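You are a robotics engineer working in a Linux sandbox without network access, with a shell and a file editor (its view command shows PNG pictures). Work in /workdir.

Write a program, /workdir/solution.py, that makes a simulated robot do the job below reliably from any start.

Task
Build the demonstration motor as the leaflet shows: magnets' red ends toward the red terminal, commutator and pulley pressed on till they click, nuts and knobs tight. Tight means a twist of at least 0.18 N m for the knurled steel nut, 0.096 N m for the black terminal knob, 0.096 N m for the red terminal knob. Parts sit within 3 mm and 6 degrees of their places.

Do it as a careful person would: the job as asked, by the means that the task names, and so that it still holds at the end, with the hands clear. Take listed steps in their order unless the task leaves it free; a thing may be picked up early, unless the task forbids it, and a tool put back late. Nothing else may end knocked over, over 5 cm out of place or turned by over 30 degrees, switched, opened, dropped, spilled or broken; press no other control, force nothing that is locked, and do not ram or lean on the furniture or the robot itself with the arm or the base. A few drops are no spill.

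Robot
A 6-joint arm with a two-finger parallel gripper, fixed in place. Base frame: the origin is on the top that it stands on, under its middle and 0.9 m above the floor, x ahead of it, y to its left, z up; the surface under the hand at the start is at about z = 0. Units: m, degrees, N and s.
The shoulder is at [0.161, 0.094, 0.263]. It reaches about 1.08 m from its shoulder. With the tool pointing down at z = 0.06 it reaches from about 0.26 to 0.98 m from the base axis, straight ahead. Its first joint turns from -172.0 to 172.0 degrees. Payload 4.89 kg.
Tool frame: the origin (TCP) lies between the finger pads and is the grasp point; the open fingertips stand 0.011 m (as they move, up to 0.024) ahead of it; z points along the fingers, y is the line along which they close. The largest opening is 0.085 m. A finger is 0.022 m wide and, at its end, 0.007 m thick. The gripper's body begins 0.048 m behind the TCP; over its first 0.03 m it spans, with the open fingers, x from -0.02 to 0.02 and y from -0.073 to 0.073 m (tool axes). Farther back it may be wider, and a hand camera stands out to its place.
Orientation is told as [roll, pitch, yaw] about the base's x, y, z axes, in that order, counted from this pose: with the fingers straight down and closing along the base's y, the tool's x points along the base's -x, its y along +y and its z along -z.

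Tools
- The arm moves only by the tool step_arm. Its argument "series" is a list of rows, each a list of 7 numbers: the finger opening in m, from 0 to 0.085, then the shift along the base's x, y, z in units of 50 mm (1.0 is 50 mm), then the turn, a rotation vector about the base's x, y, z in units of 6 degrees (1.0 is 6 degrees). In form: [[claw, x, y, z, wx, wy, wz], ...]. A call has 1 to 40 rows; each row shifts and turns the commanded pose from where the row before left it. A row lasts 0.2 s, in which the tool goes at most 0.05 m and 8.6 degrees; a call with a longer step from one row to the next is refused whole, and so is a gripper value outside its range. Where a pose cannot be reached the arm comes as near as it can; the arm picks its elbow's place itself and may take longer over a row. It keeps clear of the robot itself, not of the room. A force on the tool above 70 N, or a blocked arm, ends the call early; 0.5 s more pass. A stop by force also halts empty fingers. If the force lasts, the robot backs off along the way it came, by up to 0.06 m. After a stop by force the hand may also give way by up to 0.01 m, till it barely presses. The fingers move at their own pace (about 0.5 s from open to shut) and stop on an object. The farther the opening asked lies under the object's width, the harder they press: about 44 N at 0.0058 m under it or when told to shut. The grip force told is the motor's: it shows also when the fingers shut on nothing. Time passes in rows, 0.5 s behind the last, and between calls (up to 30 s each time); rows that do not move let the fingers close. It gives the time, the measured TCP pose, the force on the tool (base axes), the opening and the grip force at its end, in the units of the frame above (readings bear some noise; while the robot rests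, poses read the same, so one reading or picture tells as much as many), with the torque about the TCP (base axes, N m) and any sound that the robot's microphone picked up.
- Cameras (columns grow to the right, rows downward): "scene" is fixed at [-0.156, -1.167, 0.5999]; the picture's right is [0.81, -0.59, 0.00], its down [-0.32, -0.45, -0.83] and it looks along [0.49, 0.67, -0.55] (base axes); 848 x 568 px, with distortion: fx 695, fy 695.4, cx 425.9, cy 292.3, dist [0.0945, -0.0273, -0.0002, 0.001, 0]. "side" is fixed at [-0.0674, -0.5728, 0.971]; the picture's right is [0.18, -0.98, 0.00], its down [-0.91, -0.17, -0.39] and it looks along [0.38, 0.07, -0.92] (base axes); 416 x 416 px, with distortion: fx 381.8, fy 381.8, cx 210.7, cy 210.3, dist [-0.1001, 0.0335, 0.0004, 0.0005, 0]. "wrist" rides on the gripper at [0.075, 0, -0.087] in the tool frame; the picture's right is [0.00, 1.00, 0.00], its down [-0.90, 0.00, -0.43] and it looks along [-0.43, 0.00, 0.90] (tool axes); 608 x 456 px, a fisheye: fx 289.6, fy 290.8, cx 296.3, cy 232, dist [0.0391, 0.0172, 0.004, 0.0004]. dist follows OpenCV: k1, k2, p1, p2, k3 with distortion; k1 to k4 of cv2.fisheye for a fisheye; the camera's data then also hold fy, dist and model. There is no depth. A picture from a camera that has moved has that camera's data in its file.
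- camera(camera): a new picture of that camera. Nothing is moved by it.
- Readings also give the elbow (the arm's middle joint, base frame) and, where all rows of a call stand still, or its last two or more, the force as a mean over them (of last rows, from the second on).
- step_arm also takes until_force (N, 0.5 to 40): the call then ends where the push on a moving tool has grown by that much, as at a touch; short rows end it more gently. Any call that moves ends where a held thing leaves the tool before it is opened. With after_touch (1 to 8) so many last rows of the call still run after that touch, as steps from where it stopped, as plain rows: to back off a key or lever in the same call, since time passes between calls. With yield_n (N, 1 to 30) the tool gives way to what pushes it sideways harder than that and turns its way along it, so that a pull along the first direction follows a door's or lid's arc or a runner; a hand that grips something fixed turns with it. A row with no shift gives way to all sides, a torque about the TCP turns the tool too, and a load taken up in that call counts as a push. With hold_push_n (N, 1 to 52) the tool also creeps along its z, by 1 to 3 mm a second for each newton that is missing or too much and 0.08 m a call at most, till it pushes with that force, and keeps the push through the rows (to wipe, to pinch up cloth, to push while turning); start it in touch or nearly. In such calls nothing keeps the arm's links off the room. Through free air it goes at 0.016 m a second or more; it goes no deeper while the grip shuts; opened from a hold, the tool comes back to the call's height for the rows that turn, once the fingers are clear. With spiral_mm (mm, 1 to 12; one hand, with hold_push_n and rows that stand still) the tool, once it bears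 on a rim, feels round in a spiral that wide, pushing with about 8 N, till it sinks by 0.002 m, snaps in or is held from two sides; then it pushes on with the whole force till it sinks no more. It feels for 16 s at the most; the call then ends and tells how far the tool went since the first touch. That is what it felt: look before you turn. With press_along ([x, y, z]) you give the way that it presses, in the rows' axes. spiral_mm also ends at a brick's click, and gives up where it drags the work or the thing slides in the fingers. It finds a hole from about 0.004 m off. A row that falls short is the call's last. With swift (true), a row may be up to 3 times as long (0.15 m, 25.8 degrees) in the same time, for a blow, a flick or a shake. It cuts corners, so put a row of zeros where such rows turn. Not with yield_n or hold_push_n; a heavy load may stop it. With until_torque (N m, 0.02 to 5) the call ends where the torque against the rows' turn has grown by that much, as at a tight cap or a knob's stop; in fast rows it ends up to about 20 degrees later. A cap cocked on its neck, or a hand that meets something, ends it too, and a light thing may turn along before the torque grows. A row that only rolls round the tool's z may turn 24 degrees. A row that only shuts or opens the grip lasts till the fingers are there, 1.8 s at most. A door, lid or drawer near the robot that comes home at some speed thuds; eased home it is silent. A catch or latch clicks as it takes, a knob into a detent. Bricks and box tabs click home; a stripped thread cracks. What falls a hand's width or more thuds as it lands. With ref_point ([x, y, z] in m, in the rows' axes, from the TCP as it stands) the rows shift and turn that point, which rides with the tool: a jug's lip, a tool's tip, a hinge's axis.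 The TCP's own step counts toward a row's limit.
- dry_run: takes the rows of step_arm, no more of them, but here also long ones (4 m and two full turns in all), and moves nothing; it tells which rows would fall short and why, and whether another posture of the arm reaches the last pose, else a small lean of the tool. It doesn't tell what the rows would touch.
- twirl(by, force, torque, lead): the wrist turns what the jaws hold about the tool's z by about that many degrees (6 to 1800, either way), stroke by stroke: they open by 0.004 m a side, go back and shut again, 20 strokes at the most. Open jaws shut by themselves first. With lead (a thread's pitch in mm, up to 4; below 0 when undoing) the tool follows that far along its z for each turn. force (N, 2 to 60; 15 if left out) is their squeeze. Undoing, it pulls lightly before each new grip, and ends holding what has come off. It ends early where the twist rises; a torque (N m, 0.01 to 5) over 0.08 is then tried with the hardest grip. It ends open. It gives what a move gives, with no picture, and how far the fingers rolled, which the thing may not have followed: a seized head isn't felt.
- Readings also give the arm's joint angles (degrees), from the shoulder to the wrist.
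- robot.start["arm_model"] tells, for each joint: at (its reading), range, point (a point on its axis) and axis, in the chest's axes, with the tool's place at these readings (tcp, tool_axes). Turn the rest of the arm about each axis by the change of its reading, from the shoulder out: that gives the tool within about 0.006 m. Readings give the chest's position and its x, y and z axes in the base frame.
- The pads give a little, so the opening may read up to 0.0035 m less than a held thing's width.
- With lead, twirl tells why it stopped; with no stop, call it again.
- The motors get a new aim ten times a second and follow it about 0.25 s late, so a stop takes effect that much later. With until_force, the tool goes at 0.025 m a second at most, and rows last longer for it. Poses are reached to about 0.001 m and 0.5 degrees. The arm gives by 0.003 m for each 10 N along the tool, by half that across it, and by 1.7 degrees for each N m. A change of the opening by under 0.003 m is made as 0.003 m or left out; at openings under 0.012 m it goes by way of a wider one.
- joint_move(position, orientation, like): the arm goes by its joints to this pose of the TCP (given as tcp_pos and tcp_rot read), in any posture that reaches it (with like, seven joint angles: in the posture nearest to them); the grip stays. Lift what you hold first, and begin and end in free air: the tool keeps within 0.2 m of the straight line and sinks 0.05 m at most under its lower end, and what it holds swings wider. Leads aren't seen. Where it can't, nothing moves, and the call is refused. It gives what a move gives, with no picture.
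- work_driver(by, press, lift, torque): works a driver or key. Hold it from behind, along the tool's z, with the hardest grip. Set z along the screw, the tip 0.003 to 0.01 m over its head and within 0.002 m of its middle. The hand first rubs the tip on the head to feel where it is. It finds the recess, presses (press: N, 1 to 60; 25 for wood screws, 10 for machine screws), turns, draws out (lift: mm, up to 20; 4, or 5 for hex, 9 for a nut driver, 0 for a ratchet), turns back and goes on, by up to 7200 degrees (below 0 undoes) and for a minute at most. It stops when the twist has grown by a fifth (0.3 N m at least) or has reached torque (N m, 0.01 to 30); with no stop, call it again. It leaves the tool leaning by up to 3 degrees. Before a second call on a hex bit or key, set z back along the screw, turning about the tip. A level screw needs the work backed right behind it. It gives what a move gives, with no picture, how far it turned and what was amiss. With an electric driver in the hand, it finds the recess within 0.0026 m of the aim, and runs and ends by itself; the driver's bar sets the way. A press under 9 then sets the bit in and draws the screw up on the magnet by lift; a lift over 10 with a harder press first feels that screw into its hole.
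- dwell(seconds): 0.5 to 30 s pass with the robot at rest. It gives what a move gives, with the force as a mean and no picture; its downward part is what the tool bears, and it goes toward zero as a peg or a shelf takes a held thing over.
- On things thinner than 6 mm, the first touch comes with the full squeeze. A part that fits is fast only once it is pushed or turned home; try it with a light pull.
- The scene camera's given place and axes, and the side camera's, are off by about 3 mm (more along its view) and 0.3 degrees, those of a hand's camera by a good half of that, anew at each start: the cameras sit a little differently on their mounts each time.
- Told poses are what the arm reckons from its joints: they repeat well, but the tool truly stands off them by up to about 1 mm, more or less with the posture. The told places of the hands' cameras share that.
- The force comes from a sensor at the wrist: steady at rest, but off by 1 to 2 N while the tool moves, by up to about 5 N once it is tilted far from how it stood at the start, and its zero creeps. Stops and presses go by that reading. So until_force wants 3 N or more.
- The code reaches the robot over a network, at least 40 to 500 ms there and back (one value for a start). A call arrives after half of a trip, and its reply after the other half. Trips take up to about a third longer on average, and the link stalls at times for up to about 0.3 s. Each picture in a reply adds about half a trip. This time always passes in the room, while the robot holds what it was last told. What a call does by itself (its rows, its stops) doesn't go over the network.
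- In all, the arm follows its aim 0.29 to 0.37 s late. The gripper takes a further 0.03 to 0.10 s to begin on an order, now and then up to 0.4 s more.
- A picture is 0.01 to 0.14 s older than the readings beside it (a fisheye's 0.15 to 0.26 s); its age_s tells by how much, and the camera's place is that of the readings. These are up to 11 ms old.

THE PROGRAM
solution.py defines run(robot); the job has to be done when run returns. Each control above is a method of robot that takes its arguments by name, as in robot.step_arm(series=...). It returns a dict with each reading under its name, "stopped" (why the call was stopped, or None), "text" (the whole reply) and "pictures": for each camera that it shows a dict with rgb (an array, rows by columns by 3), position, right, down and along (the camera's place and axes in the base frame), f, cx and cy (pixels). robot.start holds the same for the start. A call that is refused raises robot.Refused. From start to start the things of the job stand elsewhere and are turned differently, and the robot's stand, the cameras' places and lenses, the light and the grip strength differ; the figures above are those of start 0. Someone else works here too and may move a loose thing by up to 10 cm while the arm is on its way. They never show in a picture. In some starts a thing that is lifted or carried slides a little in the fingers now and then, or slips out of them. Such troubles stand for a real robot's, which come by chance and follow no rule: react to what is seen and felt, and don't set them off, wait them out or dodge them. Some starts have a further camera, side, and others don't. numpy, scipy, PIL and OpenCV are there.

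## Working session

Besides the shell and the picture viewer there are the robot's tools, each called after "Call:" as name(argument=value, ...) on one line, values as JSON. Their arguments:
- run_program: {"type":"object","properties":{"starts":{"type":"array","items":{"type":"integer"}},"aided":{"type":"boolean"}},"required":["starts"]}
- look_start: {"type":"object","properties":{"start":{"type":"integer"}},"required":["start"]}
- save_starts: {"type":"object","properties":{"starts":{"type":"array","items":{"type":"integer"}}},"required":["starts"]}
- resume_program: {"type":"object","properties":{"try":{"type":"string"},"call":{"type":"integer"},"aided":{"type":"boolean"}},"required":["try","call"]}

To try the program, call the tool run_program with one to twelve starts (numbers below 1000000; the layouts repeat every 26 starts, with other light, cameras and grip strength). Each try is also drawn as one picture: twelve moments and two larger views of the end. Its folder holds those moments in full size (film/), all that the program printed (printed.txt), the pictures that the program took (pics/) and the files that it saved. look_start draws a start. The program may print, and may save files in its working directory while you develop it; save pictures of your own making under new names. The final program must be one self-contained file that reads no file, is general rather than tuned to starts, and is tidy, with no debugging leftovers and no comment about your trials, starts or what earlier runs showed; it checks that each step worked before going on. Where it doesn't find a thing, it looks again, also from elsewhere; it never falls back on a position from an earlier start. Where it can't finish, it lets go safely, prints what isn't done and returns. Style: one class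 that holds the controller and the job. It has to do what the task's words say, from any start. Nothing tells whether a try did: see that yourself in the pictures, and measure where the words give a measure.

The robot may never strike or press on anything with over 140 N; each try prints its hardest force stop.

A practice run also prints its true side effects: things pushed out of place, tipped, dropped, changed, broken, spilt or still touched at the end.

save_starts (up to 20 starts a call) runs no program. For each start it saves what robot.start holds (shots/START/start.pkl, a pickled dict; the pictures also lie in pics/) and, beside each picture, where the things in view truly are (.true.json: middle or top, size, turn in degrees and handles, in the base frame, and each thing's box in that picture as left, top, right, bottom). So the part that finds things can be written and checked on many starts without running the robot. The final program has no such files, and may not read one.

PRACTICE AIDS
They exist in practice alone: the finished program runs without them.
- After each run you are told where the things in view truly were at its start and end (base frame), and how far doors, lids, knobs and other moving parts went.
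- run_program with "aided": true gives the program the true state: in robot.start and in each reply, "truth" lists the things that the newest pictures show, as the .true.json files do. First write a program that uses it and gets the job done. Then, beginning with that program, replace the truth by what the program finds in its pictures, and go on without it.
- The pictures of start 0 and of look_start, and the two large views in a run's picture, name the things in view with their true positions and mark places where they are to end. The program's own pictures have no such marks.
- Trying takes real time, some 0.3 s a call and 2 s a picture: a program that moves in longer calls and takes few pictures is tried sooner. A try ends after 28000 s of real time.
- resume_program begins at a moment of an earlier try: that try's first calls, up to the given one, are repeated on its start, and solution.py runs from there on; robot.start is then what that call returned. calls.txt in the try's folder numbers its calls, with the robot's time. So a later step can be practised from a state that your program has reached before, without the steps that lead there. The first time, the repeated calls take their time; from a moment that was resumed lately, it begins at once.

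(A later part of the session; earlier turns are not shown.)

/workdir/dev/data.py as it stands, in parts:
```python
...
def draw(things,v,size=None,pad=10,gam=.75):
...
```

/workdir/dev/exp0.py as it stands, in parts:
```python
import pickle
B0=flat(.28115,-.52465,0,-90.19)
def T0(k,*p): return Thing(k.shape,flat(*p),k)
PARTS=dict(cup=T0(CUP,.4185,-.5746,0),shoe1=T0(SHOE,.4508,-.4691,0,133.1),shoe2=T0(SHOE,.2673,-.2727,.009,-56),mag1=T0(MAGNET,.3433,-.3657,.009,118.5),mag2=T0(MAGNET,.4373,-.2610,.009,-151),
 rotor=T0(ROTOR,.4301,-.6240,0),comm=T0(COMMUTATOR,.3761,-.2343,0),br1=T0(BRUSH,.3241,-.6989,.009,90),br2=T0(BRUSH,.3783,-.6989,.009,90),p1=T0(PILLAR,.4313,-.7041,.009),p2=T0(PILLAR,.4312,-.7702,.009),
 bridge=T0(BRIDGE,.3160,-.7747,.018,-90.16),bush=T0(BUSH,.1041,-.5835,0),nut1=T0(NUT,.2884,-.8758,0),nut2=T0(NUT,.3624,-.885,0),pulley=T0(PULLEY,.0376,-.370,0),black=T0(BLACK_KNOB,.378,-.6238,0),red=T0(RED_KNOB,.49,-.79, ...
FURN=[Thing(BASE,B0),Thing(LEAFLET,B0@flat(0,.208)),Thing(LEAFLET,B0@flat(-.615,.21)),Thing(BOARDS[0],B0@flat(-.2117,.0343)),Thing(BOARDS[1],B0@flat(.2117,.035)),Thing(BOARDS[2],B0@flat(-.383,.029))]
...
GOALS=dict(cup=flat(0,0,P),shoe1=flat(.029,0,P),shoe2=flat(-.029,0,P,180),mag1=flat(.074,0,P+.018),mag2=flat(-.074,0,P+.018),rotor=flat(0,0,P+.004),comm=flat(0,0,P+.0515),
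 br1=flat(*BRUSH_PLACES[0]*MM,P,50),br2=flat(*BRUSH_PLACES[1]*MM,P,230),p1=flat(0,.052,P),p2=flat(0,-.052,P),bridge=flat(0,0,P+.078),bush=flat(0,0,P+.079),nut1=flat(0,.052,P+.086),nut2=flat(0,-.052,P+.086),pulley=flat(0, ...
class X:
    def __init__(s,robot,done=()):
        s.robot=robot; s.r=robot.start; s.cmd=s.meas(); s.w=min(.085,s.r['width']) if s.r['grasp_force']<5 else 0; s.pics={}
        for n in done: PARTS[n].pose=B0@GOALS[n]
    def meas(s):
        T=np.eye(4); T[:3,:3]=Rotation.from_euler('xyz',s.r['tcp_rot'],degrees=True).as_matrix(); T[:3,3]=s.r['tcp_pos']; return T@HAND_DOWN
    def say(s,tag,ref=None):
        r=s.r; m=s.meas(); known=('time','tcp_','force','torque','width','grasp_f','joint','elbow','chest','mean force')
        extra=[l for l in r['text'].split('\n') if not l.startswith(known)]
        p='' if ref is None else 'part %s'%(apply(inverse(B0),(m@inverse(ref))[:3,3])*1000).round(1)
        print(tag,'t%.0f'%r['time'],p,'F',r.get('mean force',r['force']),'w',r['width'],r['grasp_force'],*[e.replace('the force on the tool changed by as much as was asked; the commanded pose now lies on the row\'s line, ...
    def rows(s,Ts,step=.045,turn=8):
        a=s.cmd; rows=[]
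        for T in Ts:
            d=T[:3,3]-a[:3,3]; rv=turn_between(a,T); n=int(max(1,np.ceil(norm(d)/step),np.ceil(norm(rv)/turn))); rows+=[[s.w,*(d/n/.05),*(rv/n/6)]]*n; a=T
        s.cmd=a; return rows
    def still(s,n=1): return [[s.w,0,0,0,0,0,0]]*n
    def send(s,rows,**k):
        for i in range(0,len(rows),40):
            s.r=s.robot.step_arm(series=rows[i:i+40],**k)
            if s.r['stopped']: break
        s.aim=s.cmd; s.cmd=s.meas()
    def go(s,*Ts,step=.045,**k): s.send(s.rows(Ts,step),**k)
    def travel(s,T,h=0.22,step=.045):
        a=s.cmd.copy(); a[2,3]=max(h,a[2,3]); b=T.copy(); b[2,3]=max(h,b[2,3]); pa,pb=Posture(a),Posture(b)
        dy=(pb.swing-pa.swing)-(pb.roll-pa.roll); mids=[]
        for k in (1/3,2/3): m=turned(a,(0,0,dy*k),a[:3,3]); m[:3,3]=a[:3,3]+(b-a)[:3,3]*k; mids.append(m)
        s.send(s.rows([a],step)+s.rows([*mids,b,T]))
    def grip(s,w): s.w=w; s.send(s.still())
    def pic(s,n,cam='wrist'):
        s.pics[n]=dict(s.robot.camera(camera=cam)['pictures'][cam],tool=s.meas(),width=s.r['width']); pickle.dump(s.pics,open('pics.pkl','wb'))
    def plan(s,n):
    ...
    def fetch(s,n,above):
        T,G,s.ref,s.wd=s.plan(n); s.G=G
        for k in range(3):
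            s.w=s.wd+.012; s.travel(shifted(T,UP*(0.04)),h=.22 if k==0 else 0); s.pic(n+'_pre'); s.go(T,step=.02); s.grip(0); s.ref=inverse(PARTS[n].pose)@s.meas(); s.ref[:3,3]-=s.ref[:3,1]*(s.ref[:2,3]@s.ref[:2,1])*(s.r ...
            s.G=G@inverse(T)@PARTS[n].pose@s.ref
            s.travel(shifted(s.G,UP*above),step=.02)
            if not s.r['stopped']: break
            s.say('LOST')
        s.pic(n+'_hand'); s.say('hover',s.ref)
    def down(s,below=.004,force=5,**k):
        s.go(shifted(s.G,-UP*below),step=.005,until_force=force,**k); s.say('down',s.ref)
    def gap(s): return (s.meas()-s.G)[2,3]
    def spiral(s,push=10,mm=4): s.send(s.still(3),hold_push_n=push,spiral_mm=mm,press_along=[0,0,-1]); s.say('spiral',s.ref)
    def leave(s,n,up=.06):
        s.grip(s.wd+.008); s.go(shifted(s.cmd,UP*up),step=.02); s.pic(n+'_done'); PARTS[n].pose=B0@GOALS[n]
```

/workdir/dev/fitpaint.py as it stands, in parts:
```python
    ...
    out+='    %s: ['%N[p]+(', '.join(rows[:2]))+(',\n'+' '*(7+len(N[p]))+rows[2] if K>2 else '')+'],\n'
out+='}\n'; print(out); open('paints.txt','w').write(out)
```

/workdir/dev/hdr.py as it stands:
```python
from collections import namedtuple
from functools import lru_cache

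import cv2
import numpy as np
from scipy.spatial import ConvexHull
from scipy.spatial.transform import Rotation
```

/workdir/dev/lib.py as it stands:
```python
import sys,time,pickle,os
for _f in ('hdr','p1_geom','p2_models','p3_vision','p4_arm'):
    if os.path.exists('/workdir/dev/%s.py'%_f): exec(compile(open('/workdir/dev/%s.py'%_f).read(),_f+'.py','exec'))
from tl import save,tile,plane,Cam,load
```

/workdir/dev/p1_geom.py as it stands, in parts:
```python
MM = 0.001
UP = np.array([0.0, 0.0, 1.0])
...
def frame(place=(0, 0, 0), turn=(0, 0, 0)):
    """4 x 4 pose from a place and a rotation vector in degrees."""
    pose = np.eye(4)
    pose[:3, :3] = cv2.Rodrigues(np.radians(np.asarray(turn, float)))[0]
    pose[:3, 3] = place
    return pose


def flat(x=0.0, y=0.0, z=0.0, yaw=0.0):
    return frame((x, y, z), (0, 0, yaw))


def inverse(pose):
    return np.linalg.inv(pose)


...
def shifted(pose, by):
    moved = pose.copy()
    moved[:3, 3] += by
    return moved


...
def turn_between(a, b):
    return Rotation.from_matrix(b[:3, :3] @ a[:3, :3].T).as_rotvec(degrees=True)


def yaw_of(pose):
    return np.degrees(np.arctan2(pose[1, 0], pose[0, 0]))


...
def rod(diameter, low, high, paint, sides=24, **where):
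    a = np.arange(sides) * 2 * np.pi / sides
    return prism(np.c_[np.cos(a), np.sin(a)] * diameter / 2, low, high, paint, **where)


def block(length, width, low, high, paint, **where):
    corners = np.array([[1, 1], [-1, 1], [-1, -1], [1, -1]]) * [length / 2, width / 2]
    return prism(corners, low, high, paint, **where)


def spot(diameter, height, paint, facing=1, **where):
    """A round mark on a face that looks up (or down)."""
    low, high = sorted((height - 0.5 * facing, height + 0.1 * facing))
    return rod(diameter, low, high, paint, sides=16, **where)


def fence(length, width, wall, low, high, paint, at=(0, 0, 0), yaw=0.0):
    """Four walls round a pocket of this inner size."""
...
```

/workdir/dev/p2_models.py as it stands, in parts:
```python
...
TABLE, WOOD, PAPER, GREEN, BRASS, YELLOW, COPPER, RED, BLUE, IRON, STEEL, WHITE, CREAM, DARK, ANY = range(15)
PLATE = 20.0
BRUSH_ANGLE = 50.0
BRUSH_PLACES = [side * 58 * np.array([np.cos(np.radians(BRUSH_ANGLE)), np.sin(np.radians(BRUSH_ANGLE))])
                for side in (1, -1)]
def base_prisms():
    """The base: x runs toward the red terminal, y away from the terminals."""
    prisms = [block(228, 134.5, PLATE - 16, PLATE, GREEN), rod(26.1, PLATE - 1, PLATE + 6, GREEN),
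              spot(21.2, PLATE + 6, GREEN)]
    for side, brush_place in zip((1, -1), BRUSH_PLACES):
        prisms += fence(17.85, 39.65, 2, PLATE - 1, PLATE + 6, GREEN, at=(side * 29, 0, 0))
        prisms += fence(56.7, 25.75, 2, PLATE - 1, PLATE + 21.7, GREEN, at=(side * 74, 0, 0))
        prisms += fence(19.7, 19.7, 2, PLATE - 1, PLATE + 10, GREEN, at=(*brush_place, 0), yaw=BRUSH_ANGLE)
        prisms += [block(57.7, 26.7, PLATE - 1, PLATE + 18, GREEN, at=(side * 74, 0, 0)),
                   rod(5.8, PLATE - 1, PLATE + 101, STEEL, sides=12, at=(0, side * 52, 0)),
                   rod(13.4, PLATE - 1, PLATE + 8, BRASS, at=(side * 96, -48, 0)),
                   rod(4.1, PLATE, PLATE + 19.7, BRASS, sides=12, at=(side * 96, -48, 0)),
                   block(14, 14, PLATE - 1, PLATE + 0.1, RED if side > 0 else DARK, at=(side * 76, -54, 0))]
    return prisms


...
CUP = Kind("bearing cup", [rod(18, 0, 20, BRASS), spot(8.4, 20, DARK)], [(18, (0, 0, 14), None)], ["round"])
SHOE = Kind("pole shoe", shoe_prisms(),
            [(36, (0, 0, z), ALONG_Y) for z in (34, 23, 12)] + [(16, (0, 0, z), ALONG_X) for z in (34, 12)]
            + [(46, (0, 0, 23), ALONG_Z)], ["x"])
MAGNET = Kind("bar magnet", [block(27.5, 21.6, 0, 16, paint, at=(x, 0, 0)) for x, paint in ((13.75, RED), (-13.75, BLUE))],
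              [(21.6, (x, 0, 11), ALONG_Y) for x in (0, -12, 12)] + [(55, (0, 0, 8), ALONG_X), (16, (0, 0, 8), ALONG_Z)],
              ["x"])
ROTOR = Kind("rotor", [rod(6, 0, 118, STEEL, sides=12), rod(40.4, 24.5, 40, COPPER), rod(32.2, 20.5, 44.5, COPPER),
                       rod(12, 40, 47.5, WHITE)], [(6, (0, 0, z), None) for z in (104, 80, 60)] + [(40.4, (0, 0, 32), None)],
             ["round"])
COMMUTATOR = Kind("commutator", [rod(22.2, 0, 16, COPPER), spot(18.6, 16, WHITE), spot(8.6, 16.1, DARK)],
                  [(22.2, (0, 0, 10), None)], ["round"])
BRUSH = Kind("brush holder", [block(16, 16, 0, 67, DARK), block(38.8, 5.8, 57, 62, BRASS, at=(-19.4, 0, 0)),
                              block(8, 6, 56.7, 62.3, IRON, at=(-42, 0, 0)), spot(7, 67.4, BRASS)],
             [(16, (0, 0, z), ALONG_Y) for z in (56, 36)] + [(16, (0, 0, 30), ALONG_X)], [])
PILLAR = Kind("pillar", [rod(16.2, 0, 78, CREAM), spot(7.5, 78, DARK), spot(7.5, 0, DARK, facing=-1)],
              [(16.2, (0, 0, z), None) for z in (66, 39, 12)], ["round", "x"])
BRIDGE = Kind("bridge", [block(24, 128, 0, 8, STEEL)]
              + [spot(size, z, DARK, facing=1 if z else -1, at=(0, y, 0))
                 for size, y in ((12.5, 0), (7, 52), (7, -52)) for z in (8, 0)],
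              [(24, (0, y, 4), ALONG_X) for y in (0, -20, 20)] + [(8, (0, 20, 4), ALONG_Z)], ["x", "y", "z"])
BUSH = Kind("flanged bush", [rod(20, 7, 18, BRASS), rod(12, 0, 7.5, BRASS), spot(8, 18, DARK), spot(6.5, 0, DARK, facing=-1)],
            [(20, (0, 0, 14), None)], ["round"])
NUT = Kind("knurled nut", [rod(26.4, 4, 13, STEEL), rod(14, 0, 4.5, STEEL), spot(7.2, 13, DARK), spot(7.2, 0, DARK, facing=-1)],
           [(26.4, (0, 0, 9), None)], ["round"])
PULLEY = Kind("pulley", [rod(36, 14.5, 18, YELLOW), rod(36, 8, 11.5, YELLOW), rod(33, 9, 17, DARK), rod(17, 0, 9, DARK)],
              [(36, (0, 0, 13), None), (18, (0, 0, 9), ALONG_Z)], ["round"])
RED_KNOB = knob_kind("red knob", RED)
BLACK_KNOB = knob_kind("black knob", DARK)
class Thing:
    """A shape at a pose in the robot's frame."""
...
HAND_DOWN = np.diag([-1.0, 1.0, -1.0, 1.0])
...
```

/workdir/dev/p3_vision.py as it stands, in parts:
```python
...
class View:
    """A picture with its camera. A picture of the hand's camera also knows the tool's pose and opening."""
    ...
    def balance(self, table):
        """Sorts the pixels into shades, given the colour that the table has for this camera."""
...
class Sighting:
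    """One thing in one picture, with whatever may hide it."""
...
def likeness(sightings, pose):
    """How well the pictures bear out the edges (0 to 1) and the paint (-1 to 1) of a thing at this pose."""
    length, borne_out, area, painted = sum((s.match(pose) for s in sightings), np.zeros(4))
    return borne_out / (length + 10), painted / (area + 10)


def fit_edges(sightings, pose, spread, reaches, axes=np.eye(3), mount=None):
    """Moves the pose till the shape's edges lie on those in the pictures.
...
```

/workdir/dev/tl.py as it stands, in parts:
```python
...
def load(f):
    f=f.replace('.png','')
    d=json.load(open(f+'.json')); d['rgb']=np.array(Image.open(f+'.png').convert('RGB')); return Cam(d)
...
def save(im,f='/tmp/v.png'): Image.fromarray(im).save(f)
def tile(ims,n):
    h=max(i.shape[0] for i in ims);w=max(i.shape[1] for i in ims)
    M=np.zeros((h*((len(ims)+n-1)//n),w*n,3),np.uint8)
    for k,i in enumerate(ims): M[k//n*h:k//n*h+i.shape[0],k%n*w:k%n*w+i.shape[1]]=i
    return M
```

```bash
cd /workdir/dev; python - <<'EOF'
s=open('p3_vision.py').read()
s=s.replace('#PAINTS\n','\n# For each paint, blobs of (share, three mean tones, their three spreads) once the picture is balanced.\n'+open('paints.txt').read())
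open('p3_vision.py','w').write(s)
s=open('p2_models.py').read()
old=s[s.index('    prisms = [block(228'):s.index('    return prisms\n')]
new='''    prisms = [block(229, 135, 5, PLATE, GREEN), rod(26.2, PLATE - 1, PLATE + 6.2, GREEN), spot(20.8, PLATE + 6.2, GREEN)]
    for side, brush_place in zip((1, -1), BRUSH_PLACES):
        prisms += fence(17.6, 39.4, 2.2, PLATE - 1, PLATE + 6.2, GREEN, at=(side * 29, 0, 0))
        prisms += fence(56.6, 25.5, 2.2, PLATE - 1, PLATE + 22.2, GREEN, at=(side * 74, 0, 0))
        prisms += fence(19.4, 19.4, 2.2, PLATE - 1, PLATE + 10.2, GREEN, at=(*brush_place, 0), yaw=BRUSH_ANGLE)
        prisms += [block(57.7, 26.7, PLATE - 1, PLATE + 18, GREEN, at=(side * 74, 0, 0)),
                   rod(5.6, PLATE - 1, PLATE + 101.5, STEEL, sides=12, at=(0, side * 52, 0)),
                   rod(13.4, PLATE - 1, PLATE + 7.8, BRASS, at=(side * 96, -48, 0)),
                   rod(4, PLATE, PLATE + 19.7, BRASS, sides=12, at=(side * 96, -48, 0)),
                   block(14, 14, PLATE - 1, PLATE + 0.1, RED if side > 0 else DARK, at=(side * 76, -54, 0))]
'''
open('p2_models.py','w').write(s.replace(old,new))
EOF
cat > mke.sh <<'EOF'
cd /workdir/dev; cat hdr.py p1_geom.py p2_models.py p3_vision.py p4_arm.py exp0.py $1 > ../solution.py
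EOF
cat >> exp0.py <<'EOF'
    def view(s,n):
        s.send(s.still(1)); s.pic(n); v=View(s.pics[n],s.meas(),s.r['width']); v.mount(s.mount); return v
    mount=np.zeros(6)
    def calibrate(s):
        global B0
        s.w=.085; V=[]
        for x,y,z,yaw in [(0,-.03,.24,0),(0,.03,.17,0),(0,0,.17,-80),(0,0,.17,70)]:
            s.travel(B0@flat(x,y,z,90+yaw)@HAND_DOWN,h=0); V.append(s.view('cal%d'%len(V)))
        sg=[Sighting(FURN[0],v) for v in V]; s.mount=np.zeros(6)
        B0=FURN[0].pose=fit_edges(sg,B0,(5,5,0,0,0,2),(6,4,3,2,2,1.5),mount=s.mount); print('mount',list(s.mount.round(5)),B0[:2,3],yaw_of(B0))
    def align(s,n,above):
        global B0
        v=s.view(n+'_hand'); t=PARTS[n]; tool=s.meas(); t.pose=tool@inverse(s.ref); oth=[o for o in PARTS.values() if o is not t]
        B=fit_edges([Sighting(FURN[0],v,list(PARTS.values()))],B0,(2,2,0,0,0,1),(4,3,2,1.5))
        p=fit_edges([Sighting(t,v,held=True)],t.pose,(4,.3,3,.5,3,.5),(10,8,6,4,3,2,1.5),axes=tool[:3,:3])
        print('base moved',((B-B0)[:2,3]*1000).round(1),'in hand',(tool[:3,:3].T@(p@frame(t.shape.middle)-t.pose@frame(t.shape.middle))[:3,3]*1000).round(1),(tool[:3,:3].T@turn_between(t.pose,p)).round(1))
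        goal=s.G@inverse(s.ref); s.ref=inverse(p)@tool; s.G=goal@s.ref; s.pics[n+'_hand']['fit']=p
        s.go(shifted(s.G,UP*above),step=.01)
EOF
sed -i "s/        s.pic(n+'_hand'); s.say('hover',s.ref)/        s.align(n,above); s.say('hover',s.ref)/" exp0.py
cat > e3.py <<'EOF'
def run(robot):
    x=X(robot); x.calibrate()
    for n,above in (('cup',.015),('shoe1',.015),('shoe2',.015),('mag1',.015),('mag2',.015),('rotor',.025)):
        x.fetch(n,above)
        x.down(.008)
        if x.gap()>.003: x.spiral()
        x.leave(n)
    x.pic('scene','scene')
EOF
sh mke.sh e3.py
```

```text
(no output)
```

Call:
run_program(starts=[0])

```text
start 0: the program ran to its end; ended at 194 s after 89 calls; force stops 0; side effects: none; picture: runs/015_start0/film.png
truly, at the start (base frame, m): bearing cup middle [0.419, -0.575, 0.01], turned 103.0 degrees; wound rotor middle [0.431, -0.624, 0.059], turned 177.0 degrees; pole shoe middle [0.451, -0.469, 0.023], turned 133.0 degrees; bar magnet middle [0.438, -0.261, 0.017], turned -151.0 degrees; brush holder middle [0.379, -0.718, 0.043], turned 90.0 degrees; bridge pillar middle [0.432, -0.704, 0.048], turned -90.0 degrees; pole shoe middle [0.268, -0.273, 0.032], turned -56.0 degrees; bar magnet middle [0.344, -0.366, 0.017], turned 119.0 degrees; brush holder middle [0.325, -0.718, 0.043], turned 90.0 degrees; bridge pillar middle [0.432, -0.77, 0.048], turned -90.0 degrees; bearing bridge middle [0.317, -0.775, 0.022], turned -90.0 degrees; flanged bush middle [0.105, -0.584, 0.009], turned -44.0 degrees; copper commutator middle [0.377, -0.234, 0.008], turned -118.0 degrees; knurled steel nut middle [0.289, -0.876, 0.007], turned -49.0 degrees; black terminal knob middle [0.379, -0.624, 0.009],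 turned -27.0 degrees; knurled steel nut middle [0.363, -0.885, 0.007], turned -80.0 degrees
truly, at the end (base frame, m): bearing cup middle [0.282, -0.525, 0.03], turned 90.0 degrees; wound rotor middle [0.283, -0.525, 0.083], turned 168.0 degrees; pole shoe middle [0.282, -0.555, 0.043], turned -90.0 degrees; bar magnet middle [0.282, -0.45, 0.046], turned -90.0 degrees; brush holder middle [0.379, -0.718, 0.043], turned 90.0 degrees; bridge pillar middle [0.432, -0.704, 0.048], turned -90.0 degrees; pole shoe middle [0.282, -0.495, 0.043], turned 91.0 degrees; bar magnet middle [0.282, -0.6, 0.046], turned -90.0 degrees; brush holder middle [0.325, -0.718, 0.043], turned 90.0 degrees; bridge pillar middle [0.432, -0.77, 0.048], turned -90.0 degrees; bearing bridge middle [0.317, -0.775, 0.022], turned -90.0 degrees; flanged bush middle [0.105, -0.584, 0.009], turned -44.0 degrees; copper commutator middle [0.377, -0.234, 0.008], turned -118.0 degrees; knurled steel nut middle [0.289, -0.876, 0.007], turned -49.0 degrees; black terminal knob middle [0.379, -0.624, 0.009], turned -27.0 degrees; knurled steel nut middle [0.363, -0.885, 0.007], turned -80.0 degrees
mount [np.float64(0.00089), np.float64(-0.00042), np.float64(0.00136), np.float64(-0.0028), np.float64(0.00527), np.float64(-0.00461)] [ 0.28117398 -0.52460887] -89.72188928777959
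== cup [2.0, 3.0, 0.005, 0.0]
base moved [-0.4  0.1] in hand [-2.2  0.7  2. ] [ 0.3 -3.5  0. ]
hover t37 part [-0.3  0.3 35. ] F [-0.4, 0.0, -0.6] w 0.0176 44.2
down t38 part [ 0.2  0.5 23.4] F [0.0, 0.6, 0.9] w 0.0176 43.5 stopped in row 5: touch
spiral t48 part [-1.   0.7 17.9] F [-0.35, 0.51, 7.34] w 0.0172 43.3 the tool went since the first touch: [-0.0001, 0.0001, -0.0053] stopped in row 3: it sank and bears again, or is held from two sides; the commanded pose is now the measured one
== shoe1 [3.0, 2.0, 0.011, 0.0]
base moved [0.1 0.2] in hand [-0.2 -0.4  0.5] [-0.   0.1 -0.3]
hover t75 part [28.8  0.3 34.4] F [-0.7, -0.1, -1.8] w 0.0361 43.5
down t77 part [30.1 -0.3 24.5] F [-0.2, 0.0, -1.9] w 0.0361 43.5 stopped in row 5: touch
spiral t83 part [30.3  0.3 19.7] F [-0.22, -1.87, 5.5] w 0.0361 44.1 the tool went since the first touch: [0.0015, -0.0003, 0.0002] stopped in row 3: it sank and bears again, or is held from two sides; the commanded pose is now the measured one
== shoe2 [3.0, 2.0, 0.011, 0.0]
base moved [ 0.1 -0. ] in hand [ 0.5 -0.5  0.1] [-0.2 -0.5 -0.2]
hover t108 part [-29.3  -0.3  34.6] F [-0.2, 0.3, -1.5] w 0.0361 44.1
down t110 part [-29.2   0.2  19.4] F [0.4, 0.2, 0.2] w 0.0361 43.6 stopped in row 5: touch
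== mag1 [3.0, 0.0, 0.003, 0.0]
base moved [-0.2 -0.1] in hand [-1.   0.5  3.7] [ 0.2  0.  -0.1]
hover t130 part [73.8 -0.5 52.6] F [0.2, 0.0, -1.6] w 0.022 44.0
down t132 part [74.1  0.1 37.5] F [-0.2, 0.0, 0.9] w 0.022 43.2 stopped in row 5: touch
== mag2 [3.0, 3.0, 0.005, 0.0]
base moved [0.7 0.2] in hand [ 0.7 -0.5 -0.4] [-0.3  0.5  0. ]
hover t156 part [-74.1   0.8  53.3] F [-0.6, -0.1, -1.7] w 0.022 43.9
down t158 part [-74.1  -0.7  42.2] F [-0.4, 0.4, -1.4] w 0.022 44.1 stopped in row 5: touch
spiral t166 part [-75.5   0.3  38.5] F [-0.21, 2.15, 6.05] w 0.022 44.0 the tool went since the first touch: [-0.0003, 0.0012, -0.0026] stopped in row 3: it sank and bears again, or is held from two sides; the commanded pose is now the measured one
== rotor [3.0, 3.0, 0.011, 0.0]
base moved [-0.1  0. ] in hand [-0.   0.5 -1.2] [ 0.4  0.3 -0. ]
hover t188 part [-0.3  0.  49.2] F [-0.1, 0.3, -2.3] w 0.0059 43.0
down t190 part [ 0.5  0.2 25.4] F [-1.0, -0.2, -1.2] w 0.0059 42.6 stopped in row 7: touch
```

```bash
cd /workdir/dev; cat > showfit.py <<'EOF'
from data import *
P=pickle.load(open('/workdir/runs/%s/pics.pkl'%sys.argv[1],'rb'))
K=dict(cup=CUP,shoe=SHOE,mag=MAGNET,rotor=ROTOR,comm=COMMUTATOR,br=BRUSH,p=PILLAR,bridge=BRIDGE,bush=BUSH,nut=NUT,pulley=PULLEY,red=RED_KNOB,black=BLACK_KNOB)
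ims=[]; mount=np.array([0.00089,-0.00042,0.00136,-0.0028,0.00527,-0.00461])
for n,d in P.items():
    if 'fit' in d:
        k=K[n.split('_')[0].rstrip('12')]; v=View(d,d['tool'],d['width']); v.mount(mount)
        ims.append(draw([Thing(k.shape,d['fit'])],v,size=480,pad=25))
save(tile(ims,3))
EOF
python showfit.py 015_start0; tail -3 ../runs/015_start0/calls.txt | cut -c1-200
```

```text
87 192.9 s step_arm
88 193.2 s camera
89 193.8 s camera
```

View /tmp/v.png

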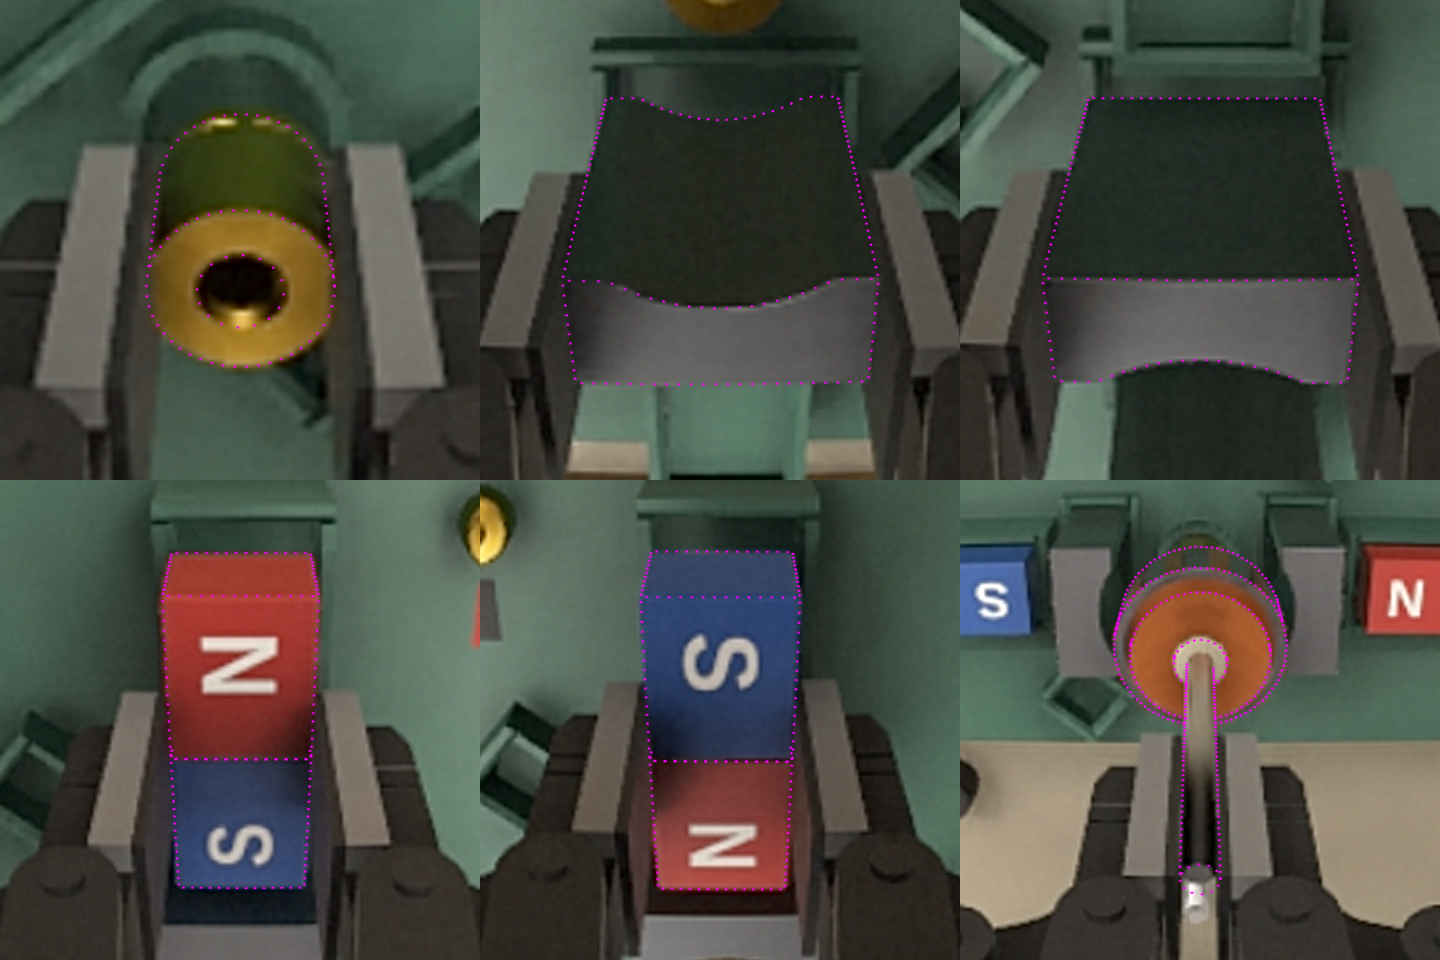

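```bash
cd /workdir/dev; python - <<'EOF'
s=open('exp0.py').read()
s=s.replace("mount=np.zeros(6)\n    def calibrate","mount=np.array([0.00089,-0.00042,0.00136,-0.0028,0.00527,-0.00461])\n    def calibrate")
s=s.replace("B0=flat(.28115,-.52465,0,-90.19)","B0=flat(.28117,-.52461,0,-89.9)")
# pre-grasp look + differential in-hand fit
s=s.replace("        T,G,s.ref,s.wd=s.plan(n); s.G=G\n","""        T,G,s.ref,s.wd=s.plan(n); s.G=G; t=PARTS[n]; oth=FURN+[o for o in PARTS.values() if o is not t]
""")
s=s.replace("s.pic(n+'_pre'); s.go(T,step=.02); s.grip(0); s.ref=inverse(PARTS[n].pose)@s.meas(); s.ref[:3,3]-=s.ref[:3,1]*(s.ref[:2,3]@s.ref[:2,1])*(s.ref[2,2]<-.99)",
"""v=s.view(n+'_pre'); p=fit_edges([Sighting(t,v,oth)],t.pose,(8,8,0,0,0,0 if t.kind.round else 4),(14,10,6,4,3,2,1.5)); s.pics[n+'_pre']['fit']=p; print('pre',((p-t.pose)[:2,3]*1000).round(1))
            T=p@inverse(t.pose)@T; t.pose=p; s.go(shifted(T,UP*.03),T,step=.02); s.grip(0); tool=s.meas(); v=s.view(n+'_grip'); sg=[Sighting(t,v,held=True)]
            t.pose=fit_edges(sg,t.pose,(2,2,0,0,0,0 if t.kind.round else 2),(5,4,3,2,1.5)); s.pics[n+'_grip']['fit']=t.pose; s.ref=inverse(t.pose)@tool
            s.free=inverse(tool)@fit_edges(sg,t.pose,(4,.3,3,.5,3,.5),(4,3,2,1.5),axes=tool[:3,:3]); print('grip',s.r['width'],'bias',((s.free-inverse(s.ref))@np.r_[t.shape.middle,1]*1000).round(1)[:3],turn_between(inverse(s.ref),s.free).round(1))""")
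s=s.replace("s.G=G@inverse(T)@PARTS[n].pose@s.ref","s.G=G@inverse(ref0)@s.ref").replace("T,G,s.ref,s.wd=s.plan(n); s.G=G;","T,G,s.ref,s.wd=s.plan(n); ref0=s.ref; s.G=G;")
s=s.replace("p=fit_edges([Sighting(t,v,held=True)],t.pose,(4,.3,3,.5,3,.5),(10,8,6,4,3,2,1.5),axes=tool[:3,:3])","p=fit_edges([Sighting(t,v,held=True)],tool@s.free,(4,.3,3,.5,3,.5),(10,8,6,4,3,2,1.5),axes=tool[:3,:3]); s.pics[n+'_hand']['fit']=p; p=p@inverse(s.free)@inverse(s.ref)")
s=s.replace("; s.pics[n+'_hand']['fit']=p\n        s.go","\n        s.go")
open('exp0.py','w').write(s)
EOF
cat > e4.py <<'EOF'
def run(robot):
    x=X(robot,['cup','shoe1','shoe2','mag1','mag2','rotor'])
    GOALS['comm']=flat(0,0,.142); x.fetch('comm',.008)
    x.down(.008)
    if x.gap()>-.004: x.spiral(8,3)
    for k in range(12):
        x.go(shifted(x.cmd,-UP*.02),step=.005,until_force=6); x.send(x.still(3)); x.say('push',x.ref)
        if k and x.r['mean force'][2]>36: break
    x.pic('comm_pressed'); GOALS['comm']=flat(0,0,.0715); x.leave('comm',.09); x.pic('scene','scene')
EOF
sh mke.sh e4.py
```

```text
(no output)
```

Call:
resume_program(try="015_start0", call=89)

```text
start 0: the program ran to its end; ended at 256 s after 41 calls; force stops 0; side effects: none; picture: runs/016_start0/film.png
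truly, at the start (base frame, m): bearing cup middle [0.419, -0.575, 0.01], turned 103.0 degrees; wound rotor middle [0.431, -0.624, 0.059], turned 177.0 degrees; pole shoe middle [0.451, -0.469, 0.023], turned 133.0 degrees; bar magnet middle [0.438, -0.261, 0.017], turned -151.0 degrees; brush holder middle [0.379, -0.718, 0.043], turned 90.0 degrees; bridge pillar middle [0.432, -0.704, 0.048], turned -90.0 degrees; pole shoe middle [0.268, -0.273, 0.032], turned -56.0 degrees; bar magnet middle [0.344, -0.366, 0.017], turned 119.0 degrees; brush holder middle [0.325, -0.718, 0.043], turned 90.0 degrees; bridge pillar middle [0.432, -0.77, 0.048], turned -90.0 degrees; bearing bridge middle [0.317, -0.775, 0.022], turned -90.0 degrees; flanged bush middle [0.105, -0.584, 0.009], turned -44.0 degrees; copper commutator middle [0.377, -0.234, 0.008], turned -118.0 degrees; knurled steel nut middle [0.289, -0.876, 0.007], turned -49.0 degrees; black terminal knob middle [0.379, -0.624, 0.009], turned -27.0 degrees; knurled steel nut middle [0.363, -0.885, 0.007], turned -80.0 degrees
truly, at the end (base frame, m): bearing cup middle [0.283, -0.525, 0.03], turned 90.0 degrees; wound rotor middle [0.283, -0.525, 0.083], turned 167.0 degrees; pole shoe middle [0.283, -0.554, 0.043], turned -90.0 degrees; bar magnet middle [0.284, -0.45, 0.046], turned -91.0 degrees; brush holder middle [0.379, -0.718, 0.043], turned 90.0 degrees; bridge pillar middle [0.432, -0.704, 0.048], turned -90.0 degrees; pole shoe middle [0.283, -0.495, 0.043], turned 90.0 degrees; bar magnet middle [0.283, -0.599, 0.046], turned -90.0 degrees; brush holder middle [0.325, -0.718, 0.043], turned 90.0 degrees; bridge pillar middle [0.432, -0.77, 0.048], turned -90.0 degrees; bearing bridge middle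 [0.317, -0.775, 0.022], turned -90.0 degrees; flanged bush middle [0.105, -0.584, 0.009], turned -44.0 degrees; copper commutator middle [0.283, -0.525, 0.08], turned -150.0 degrees; knurled steel nut middle [0.289, -0.876, 0.007], turned -49.0 degrees; black terminal knob middle [0.379, -0.624, 0.009], turned -27.0 degrees; knurled steel nut middle [0.363, -0.885, 0.007], turned -80.0 degrees
== comm [1.0, 3.0, 0.003, 23.0]
pre [-0.3  0.6]
grip 0.0216 bias [ 0.3 -0.  -0.5] [ 0.  -0.3  0. ]
base moved [-0.4  0.6] in hand [-3.2  0.2  7.1] [0.1 0.8 0. ]
hover t213 part [ 1.000e-01 -2.000e-01  1.496e+02] F [-1.6, 0.3, -0.8] w 0.0216 43.9
down t215 part [  0.6   0.3 134.3] F [-1.1, 0.0, 0.0] w 0.0216 43.9
push t218 part [ 4.000e-01 -1.000e-01  1.147e+02] F [-1.83, -0.66, -0.38] w 0.0216 44.1
push t222 part [ 0.3 -0.3 94.3] F [-1.31, 0.29, -0.48] w 0.0216 44.2
push t225 part [ 0.5  0.1 74.2] F [-1.52, 0.22, -0.2] w 0.0216 43.6
push t228 part [ 0.4  0.5 65.4] F [-1.48, 0.21, 0.21] w 0.0216 44.3
push t231 part [ 0.4  0.4 65.4] F [-1.19, 0.03, 0.69] w 0.0216 43.7
push t234 part [-0.1 -0.3 65.3] F [-1.07, -0.31, 0.34] w 0.0216 43.9
push t237 part [ 0.4  0.1 65.4] F [-0.82, 0.01, 0.76] w 0.0216 43.9
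push t240 part [ 0.7  0.2 65.4] F [-1.15, 0.04, 0.49] w 0.0216 43.4
push t243 part [ 0.5  0.1 65.4] F [-1.38, -0.14, 0.42] w 0.0216 43.5
push t245 part [ 0.8  0.3 65.4] F [-1.19, 0.02, 0.55] w 0.0216 43.6
push t248 part [ 0.7 -0.3 64.4] F [-0.9, 0.23, -2.23] w 0.0216 43.5
push t251 part [ 0.3  0.2 64.2] F [-1.03, 0.04, 0.78] w 0.0216 44.0
```

```bash
cd /workdir/dev; cat > showfit.py <<'EOF'
from data import *
P=pickle.load(open('/workdir/runs/%s/pics.pkl'%sys.argv[1],'rb'))
K=dict(cup=CUP,shoe=SHOE,mag=MAGNET,rotor=ROTOR,comm=COMMUTATOR,br=BRUSH,p=PILLAR,bridge=BRIDGE,bush=BUSH,nut=NUT,pulley=PULLEY,red=RED_KNOB,black=BLACK_KNOB)
ims=[]; mount=np.array([0.00089,-0.00042,0.00136,-0.0028,0.00527,-0.00461])
for n,d in P.items():
    if len(sys.argv)>2 and not any(a in n for a in sys.argv[2:]): continue
    if 'fit' in d:
        k=K[n.split('_')[0].rstrip('12')]; v=View(d,d['tool'],d['width']); v.mount(mount)
        im=draw([Thing(k.shape,d['fit'])],v,size=400,pad=25)
    elif d.get('model')=='fisheye': im=cv2.resize((255*(d['rgb'][150:400,171:421]/255.)**.75).astype(np.uint8),(400,400),interpolation=cv2.INTER_CUBIC)
    else: im=cv2.resize(d['rgb'][170:400,300:530],(400,400),interpolation=cv2.INTER_CUBIC)
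    ims.append(cv2.putText(im,n,(5,15),0,.5,(255,255,0)))
save(tile(ims,min(4,len(ims))))
EOF
python showfit.py 016_start0; cat ../runs/016_start0/calls.txt | cut -c1-200 | tail -45 | head -24; ls ../runs/016_start0
```

```text
86 191.3 s step_arm
87 192.9 s step_arm
88 193.2 s camera
89 193.8 s camera
90 199.3 s step_arm
91 200.4 s step_arm
92 200.9 s camera
93 202.6 s step_arm
94 203.9 s step_arm
95 205.1 s step_arm
96 205.4 s camera
97 210.6 s step_arm
98 211.6 s step_arm
99 212.0 s camera
100 213.3 s step_arm
101 215.1 s step_arm
102 216.8 s step_arm
103 218.3 s step_arm
104 220.0 s step_arm
105 221.6 s step_arm
106 223.5 s step_arm
107 225.0 s step_arm
108 226.8 s step_arm
109 228.3 s step_arm
calls.txt
film
film.png
pics
pics.pkl
printed.txt
solution.py
```

View /tmp/v.png

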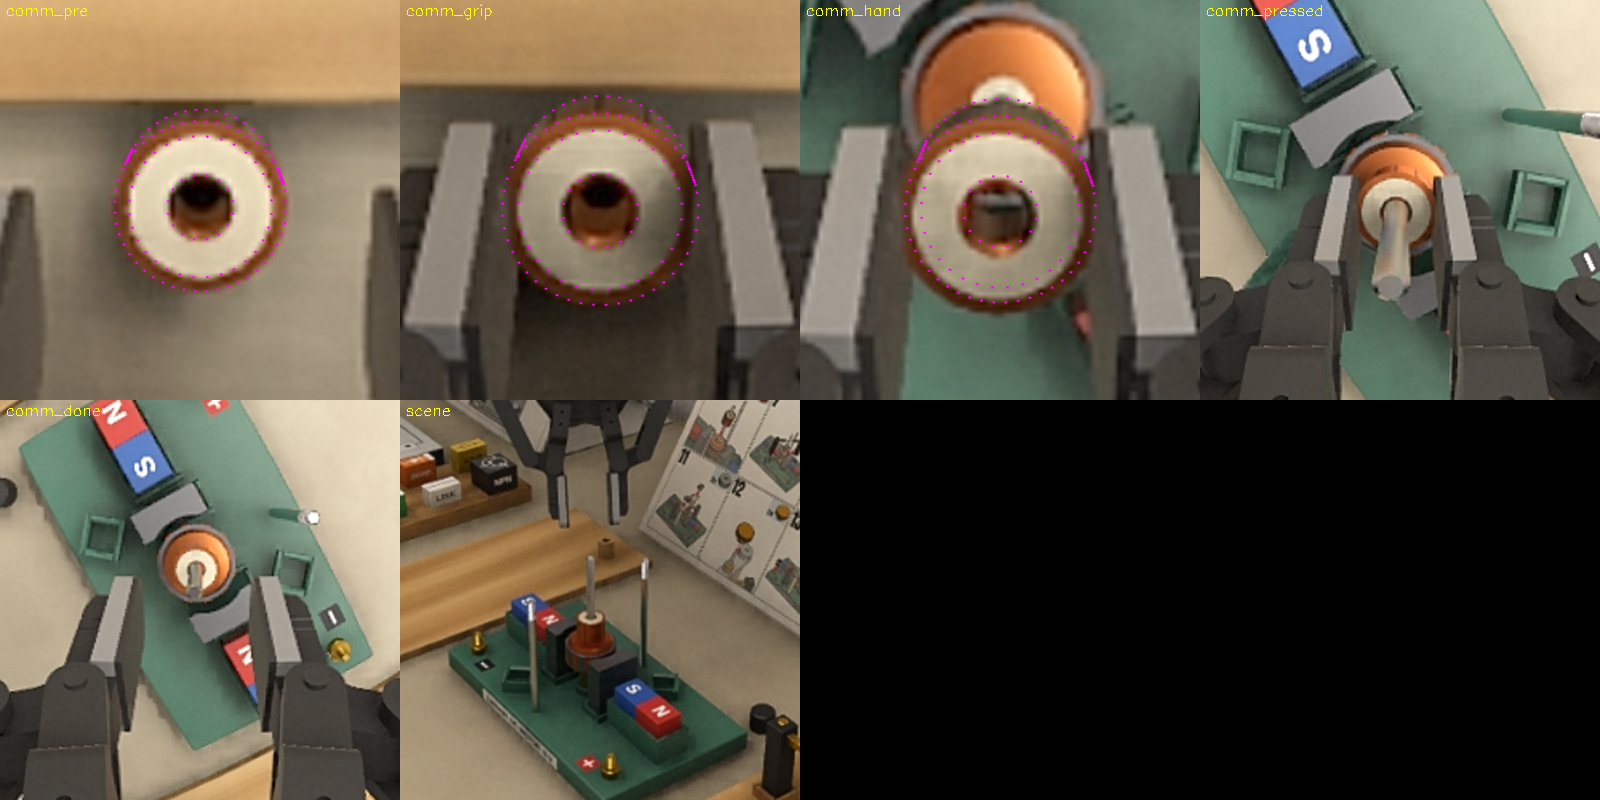

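```bash
cd /workdir/dev; python - <<'EOF'
s=open('exp0.py').read()
s=s.replace("v.mount(s.mount); return v","v.mount(s.mount); v.balance(TABLE_COLOUR); return v")
s=s.replace("p=fit_edges([Sighting(t,v,held=True)],tool@s.free,(4,.3,3,.5,3,.5),(10,8,6,4,3,2,1.5),axes=tool[:3,:3]);",
"sg=[Sighting(t,v,held=True)]; C=[fit_edges(sg,tool@frame((a*MM,0,b*MM))@s.free,(2,.3,2,.5,2,.5),(4,3,2,1.5),axes=tool[:3,:3]) for a in (0,-2,2,-4,4) for b in (0,2,4,6)]; sc=[likeness(sg,c)[0] for c in C]; sc[0]+=.02; p=C[np.argmax(sc)]; print('sc',np.round(sc[0],2),np.round(max(sc),2));")
s=s.replace("(14,10,6,4,3,2,1.5)); s.pics","(8,6,4,3,2,1.5)); s.pics")
s=s.replace("class X:","np.set_printoptions(suppress=True)\nclass X:")
open('exp0.py','w').write(s)
EOF
cat > e5.py <<'EOF'
def run(robot):
    x=X(robot,['cup','shoe1','shoe2','mag1','mag2','rotor']); x.wd=.0216; x.ref=inverse(B0@flat(0,0,.0808))@x.meas()
    x.go(shifted(x.cmd,-UP*.02),step=.005,until_force=3); x.say('touch',x.ref)
    for k in range(10):
        x.send(x.rows([shifted(x.cmd,-UP*.001*(k+1))])+x.still(3)); x.say('push',x.ref); x.send(x.rows([shifted(x.cmd,UP*.001*(k+1))]))
    x.leave('comm',.09)
    for n,above in (('br1',.02),('br2',.02),('p1',.11),('p2',.11)):
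        x.fetch(n,above)
        if n[0]=='p':
            x.go(shifted(x.G,UP*.085),step=.005,until_force=4); x.say('enter',x.ref)
            if x.gap()>.09: x.spiral(6,3)
        x.down(.008)
        if x.gap()>.003: x.spiral()
        x.leave(n)
    x.pic('scene','scene')
EOF
sh mke.sh e5.py
```

```text
(no output)
```

Call:
resume_program(try="016_start0", call=107)

```text
start 0: the program ran to its end; ended at 430 s after 91 calls; force stops 0; side effects: none; picture: runs/017_start0/film.png
truly, at the start (base frame, m): bearing cup middle [0.419, -0.575, 0.01], turned 103.0 degrees; wound rotor middle [0.431, -0.624, 0.059], turned 177.0 degrees; pole shoe middle [0.451, -0.469, 0.023], turned 133.0 degrees; bar magnet middle [0.438, -0.261, 0.017], turned -151.0 degrees; brush holder middle [0.379, -0.718, 0.043], turned 90.0 degrees; bridge pillar middle [0.432, -0.704, 0.048], turned -90.0 degrees; pole shoe middle [0.268, -0.273, 0.032], turned -56.0 degrees; bar magnet middle [0.344, -0.366, 0.017], turned 119.0 degrees; brush holder middle [0.325, -0.718, 0.043], turned 90.0 degrees; bridge pillar middle [0.432, -0.77, 0.048], turned -90.0 degrees; bearing bridge middle [0.317, -0.775, 0.022], turned -90.0 degrees; flanged bush middle [0.105, -0.584, 0.009], turned -44.0 degrees; copper commutator middle [0.377, -0.234, 0.008], turned -118.0 degrees; knurled steel nut middle [0.289, -0.876, 0.007], turned -49.0 degrees; black terminal knob middle [0.379, -0.624, 0.009], turned -27.0 degrees; knurled steel nut middle [0.363, -0.885, 0.007], turned -80.0 degrees
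truly, at the end (base frame, m): bearing cup middle [0.283, -0.525, 0.03], turned 89.0 degrees; wound rotor middle [0.283, -0.526, 0.083], turned 163.0 degrees; pole shoe middle [0.283, -0.555, 0.043], turned -90.0 degrees; bar magnet middle [0.282, -0.45, 0.046], turned -90.0 degrees; brush holder middle [0.104, -0.491, 0.008], turned 93.0 degrees; bridge pillar middle [0.335, -0.525, 0.059], turned -90.0 degrees; pole shoe middle [0.282, -0.495, 0.043], turned 90.0 degrees; bar magnet middle [0.282, -0.6, 0.046], turned -90.0 degrees; brush holder middle [0.312, -0.551, 0.054], turned -38.0 degrees; bridge pillar middle [0.231, -0.524, 0.059], turned -99.0 degrees; bearing bridge middle [0.317, -0.775, 0.022], turned -90.0 degrees; flanged bush middle [0.105, -0.584, 0.009], turned -44.0 degrees; copper commutator middle [0.283, -0.525, 0.08], turned -153.0 degrees; knurled steel nut middle [0.289, -0.876, 0.007], turned -49.0 degrees; black terminal knob middle [0.379, -0.624, 0.009], turned -27.0 degrees; knurled steel nut middle [0.363, -0.885, 0.007], turned -80.0 degrees
.37, 6.29] w 0.0216 43.6
push t237 part [ 0.2  0.5 71.4] F [-1.62, 0.85, 8.53] w 0.0216 43.7
push t240 part [ 0.3  0.5 71.2] F [-1.34, 0.75, 10.91] w 0.0216 43.4
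push t243 part [ 0.5  0.4 71.1] F [-2.29, 1.26, 12.77] w 0.0216 44.1
push t246 part [ 0.6  0.5 71. ] F [-2.37, 1.47, 14.92] w 0.0216 43.8
push t248 part [ 0.2  0.2 70.1] F [-3.29, 2.13, 15.92] w 0.0216 43.6 heard: snap
push t251 part [ 0.5  0.1 69.9] F [-4.48, 4.21, 17.12] w 0.0216 43.4
push t254 part [ 0.3  0.2 69.8] F [-5.8, 3.11, 18.86] w 0.0211 44.2
== br1 [3.0, 0.0, 0.003, 0.0]
pre [-0.1  0.3]
grip 0.0161 bias [ 0.6  0.1 -0.7] [ 0.2 -0.1 -0.5]
sc 0.67 0.67
base moved [ 0.3 -0.1] in hand [-0.  -0.9  1.1] [0.5 0.2 0.6]
hover t279 part [37.6 44.4 39.6] F [-0.1, -0.1, -0.4] w 0.0161 43.8
down t281 part [37.4 44.2 28.9] F [1.3, -0.4, 0.7] w 0.0161 43.7 stopped in row 4: touch
spiral t295 part [38.7 46.2 18.8] F [0.51, -0.29, 6.91] w 0.0161 44.4 the tool went since the first touch: [0.002, -0.0008, -0.0101] stopped in row 3: it sank and bears again, or is held from two sides; the commanded pose is now the measured one
== br2 [3.0, 0.0, 0.003, 0.0]
pre [-0.5  0.9]
grip 0.0161 bias [ 0.5 -0.  -0.8] [0.1 0.2 0. ]
sc 0.61 0.65
base moved [0.7 0.2] in hand [-3.1 -0.8  4. ] [-0.1  0.9  0.1]
hover t325 part [-37.3 -44.2  40. ] F [0.5, 0.0, -1.2] w 0.0161 44.1
down t327 part [-36.2 -44.1  27.1] F [0.3, -0.3, -0.7] w 0.0161 43.8 stopped in row 5: touch
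spiral t345 part [-35.7 -42.7  25.7] F [-0.72, 0.4, 6.9] w 0.0161 44.2 the tool went since the first touch: [0.0001, -0.0001, -0.0004]
== p1 [3.0, 2.0, 0.011, 0.0]
pre [-0.2  0.4]
grip 0.0152 bias [-0.5  0.   0.6] [ 0.  -0.2  0. ]
sc 0.65 0.65
base moved [0.5 0. ] in hand [-0.2  0.  -0.1] [0.1 0.2 0. ]
hover t372 part [  0.   51.2 129.4] F [-0.3, 0.4, -0.4] w 0.0152 44.2
enter t373 part [  1.1  52.6 105.4] F [-0.4, 0.1, 0.1] w 0.0152 43.7
down t378 part [ 0.3 52.9 20.2] F [-0.2, -0.3, -0.2] w 0.0152 43.3 stopped in row 19: touch
== p2 [3.0, 2.0, 0.011, 0.0]
pre [-0.3  0.8]
grip 0.0161 bias [-0.7 -0.   0.8] [ 0.1 -0.  -0. ]
sc 0.77 0.77
base moved [0.8 0.2] in hand [-0.3  0.1 -0.1] [-0.   0.3 -0. ]
hover t399 part [ -0.5 -51.2 129.8] F [0.0, -0.1, -0.7] w 0.0161 43.8
enter t401 part [ -0.  -52.  104.8] F [0.3, 0.1, -0.4] w 0.0161 43.8
down t405 part [ -0.4 -51.9  38.4] F [0.3, 0.6, -0.9] w 0.0161 44.1 stopped in row 16: touch
spiral t426 part [ -0.3 -51.9  20. ] F [-0.03, 0.13, 5.62] w 0.0161 43.7 the tool went since the first touch: [0.0011, 0.0003, -0.0002]
```

```bash
cd /workdir/dev; head -8 ../runs/017_start0/printed.txt; python showfit.py 017_start0 br p1_h p2_h p2_d scene
```

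```text
touch t227 part [ 0.4  0.5 71.9] F [-1.1, 0.1, 0.4] w 0.0216 43.5 stopped in row 4: touch
push t228 part [-0.4 -0.4 71.6] F [-0.82, 0.13, 1.88] w 0.0216 43.8
push t231 part [-0.3 -0.1 71.4] F [-1.01, 0.25, 4.15] w 0.0216 43.5
push t234 part [-0.   0.2 71.4] F [-1.18, 0.37, 6.29] w 0.0216 43.6
push t237 part [ 0.2  0.5 71.4] F [-1.62, 0.85, 8.53] w 0.0216 43.7
push t240 part [ 0.3  0.5 71.2] F [-1.34, 0.75, 10.91] w 0.0216 43.4
push t243 part [ 0.5  0.4 71.1] F [-2.29, 1.26, 12.77] w 0.0216 44.1
push t246 part [ 0.6  0.5 71. ] F [-2.37, 1.47, 14.92] w 0.0216 43.8
```

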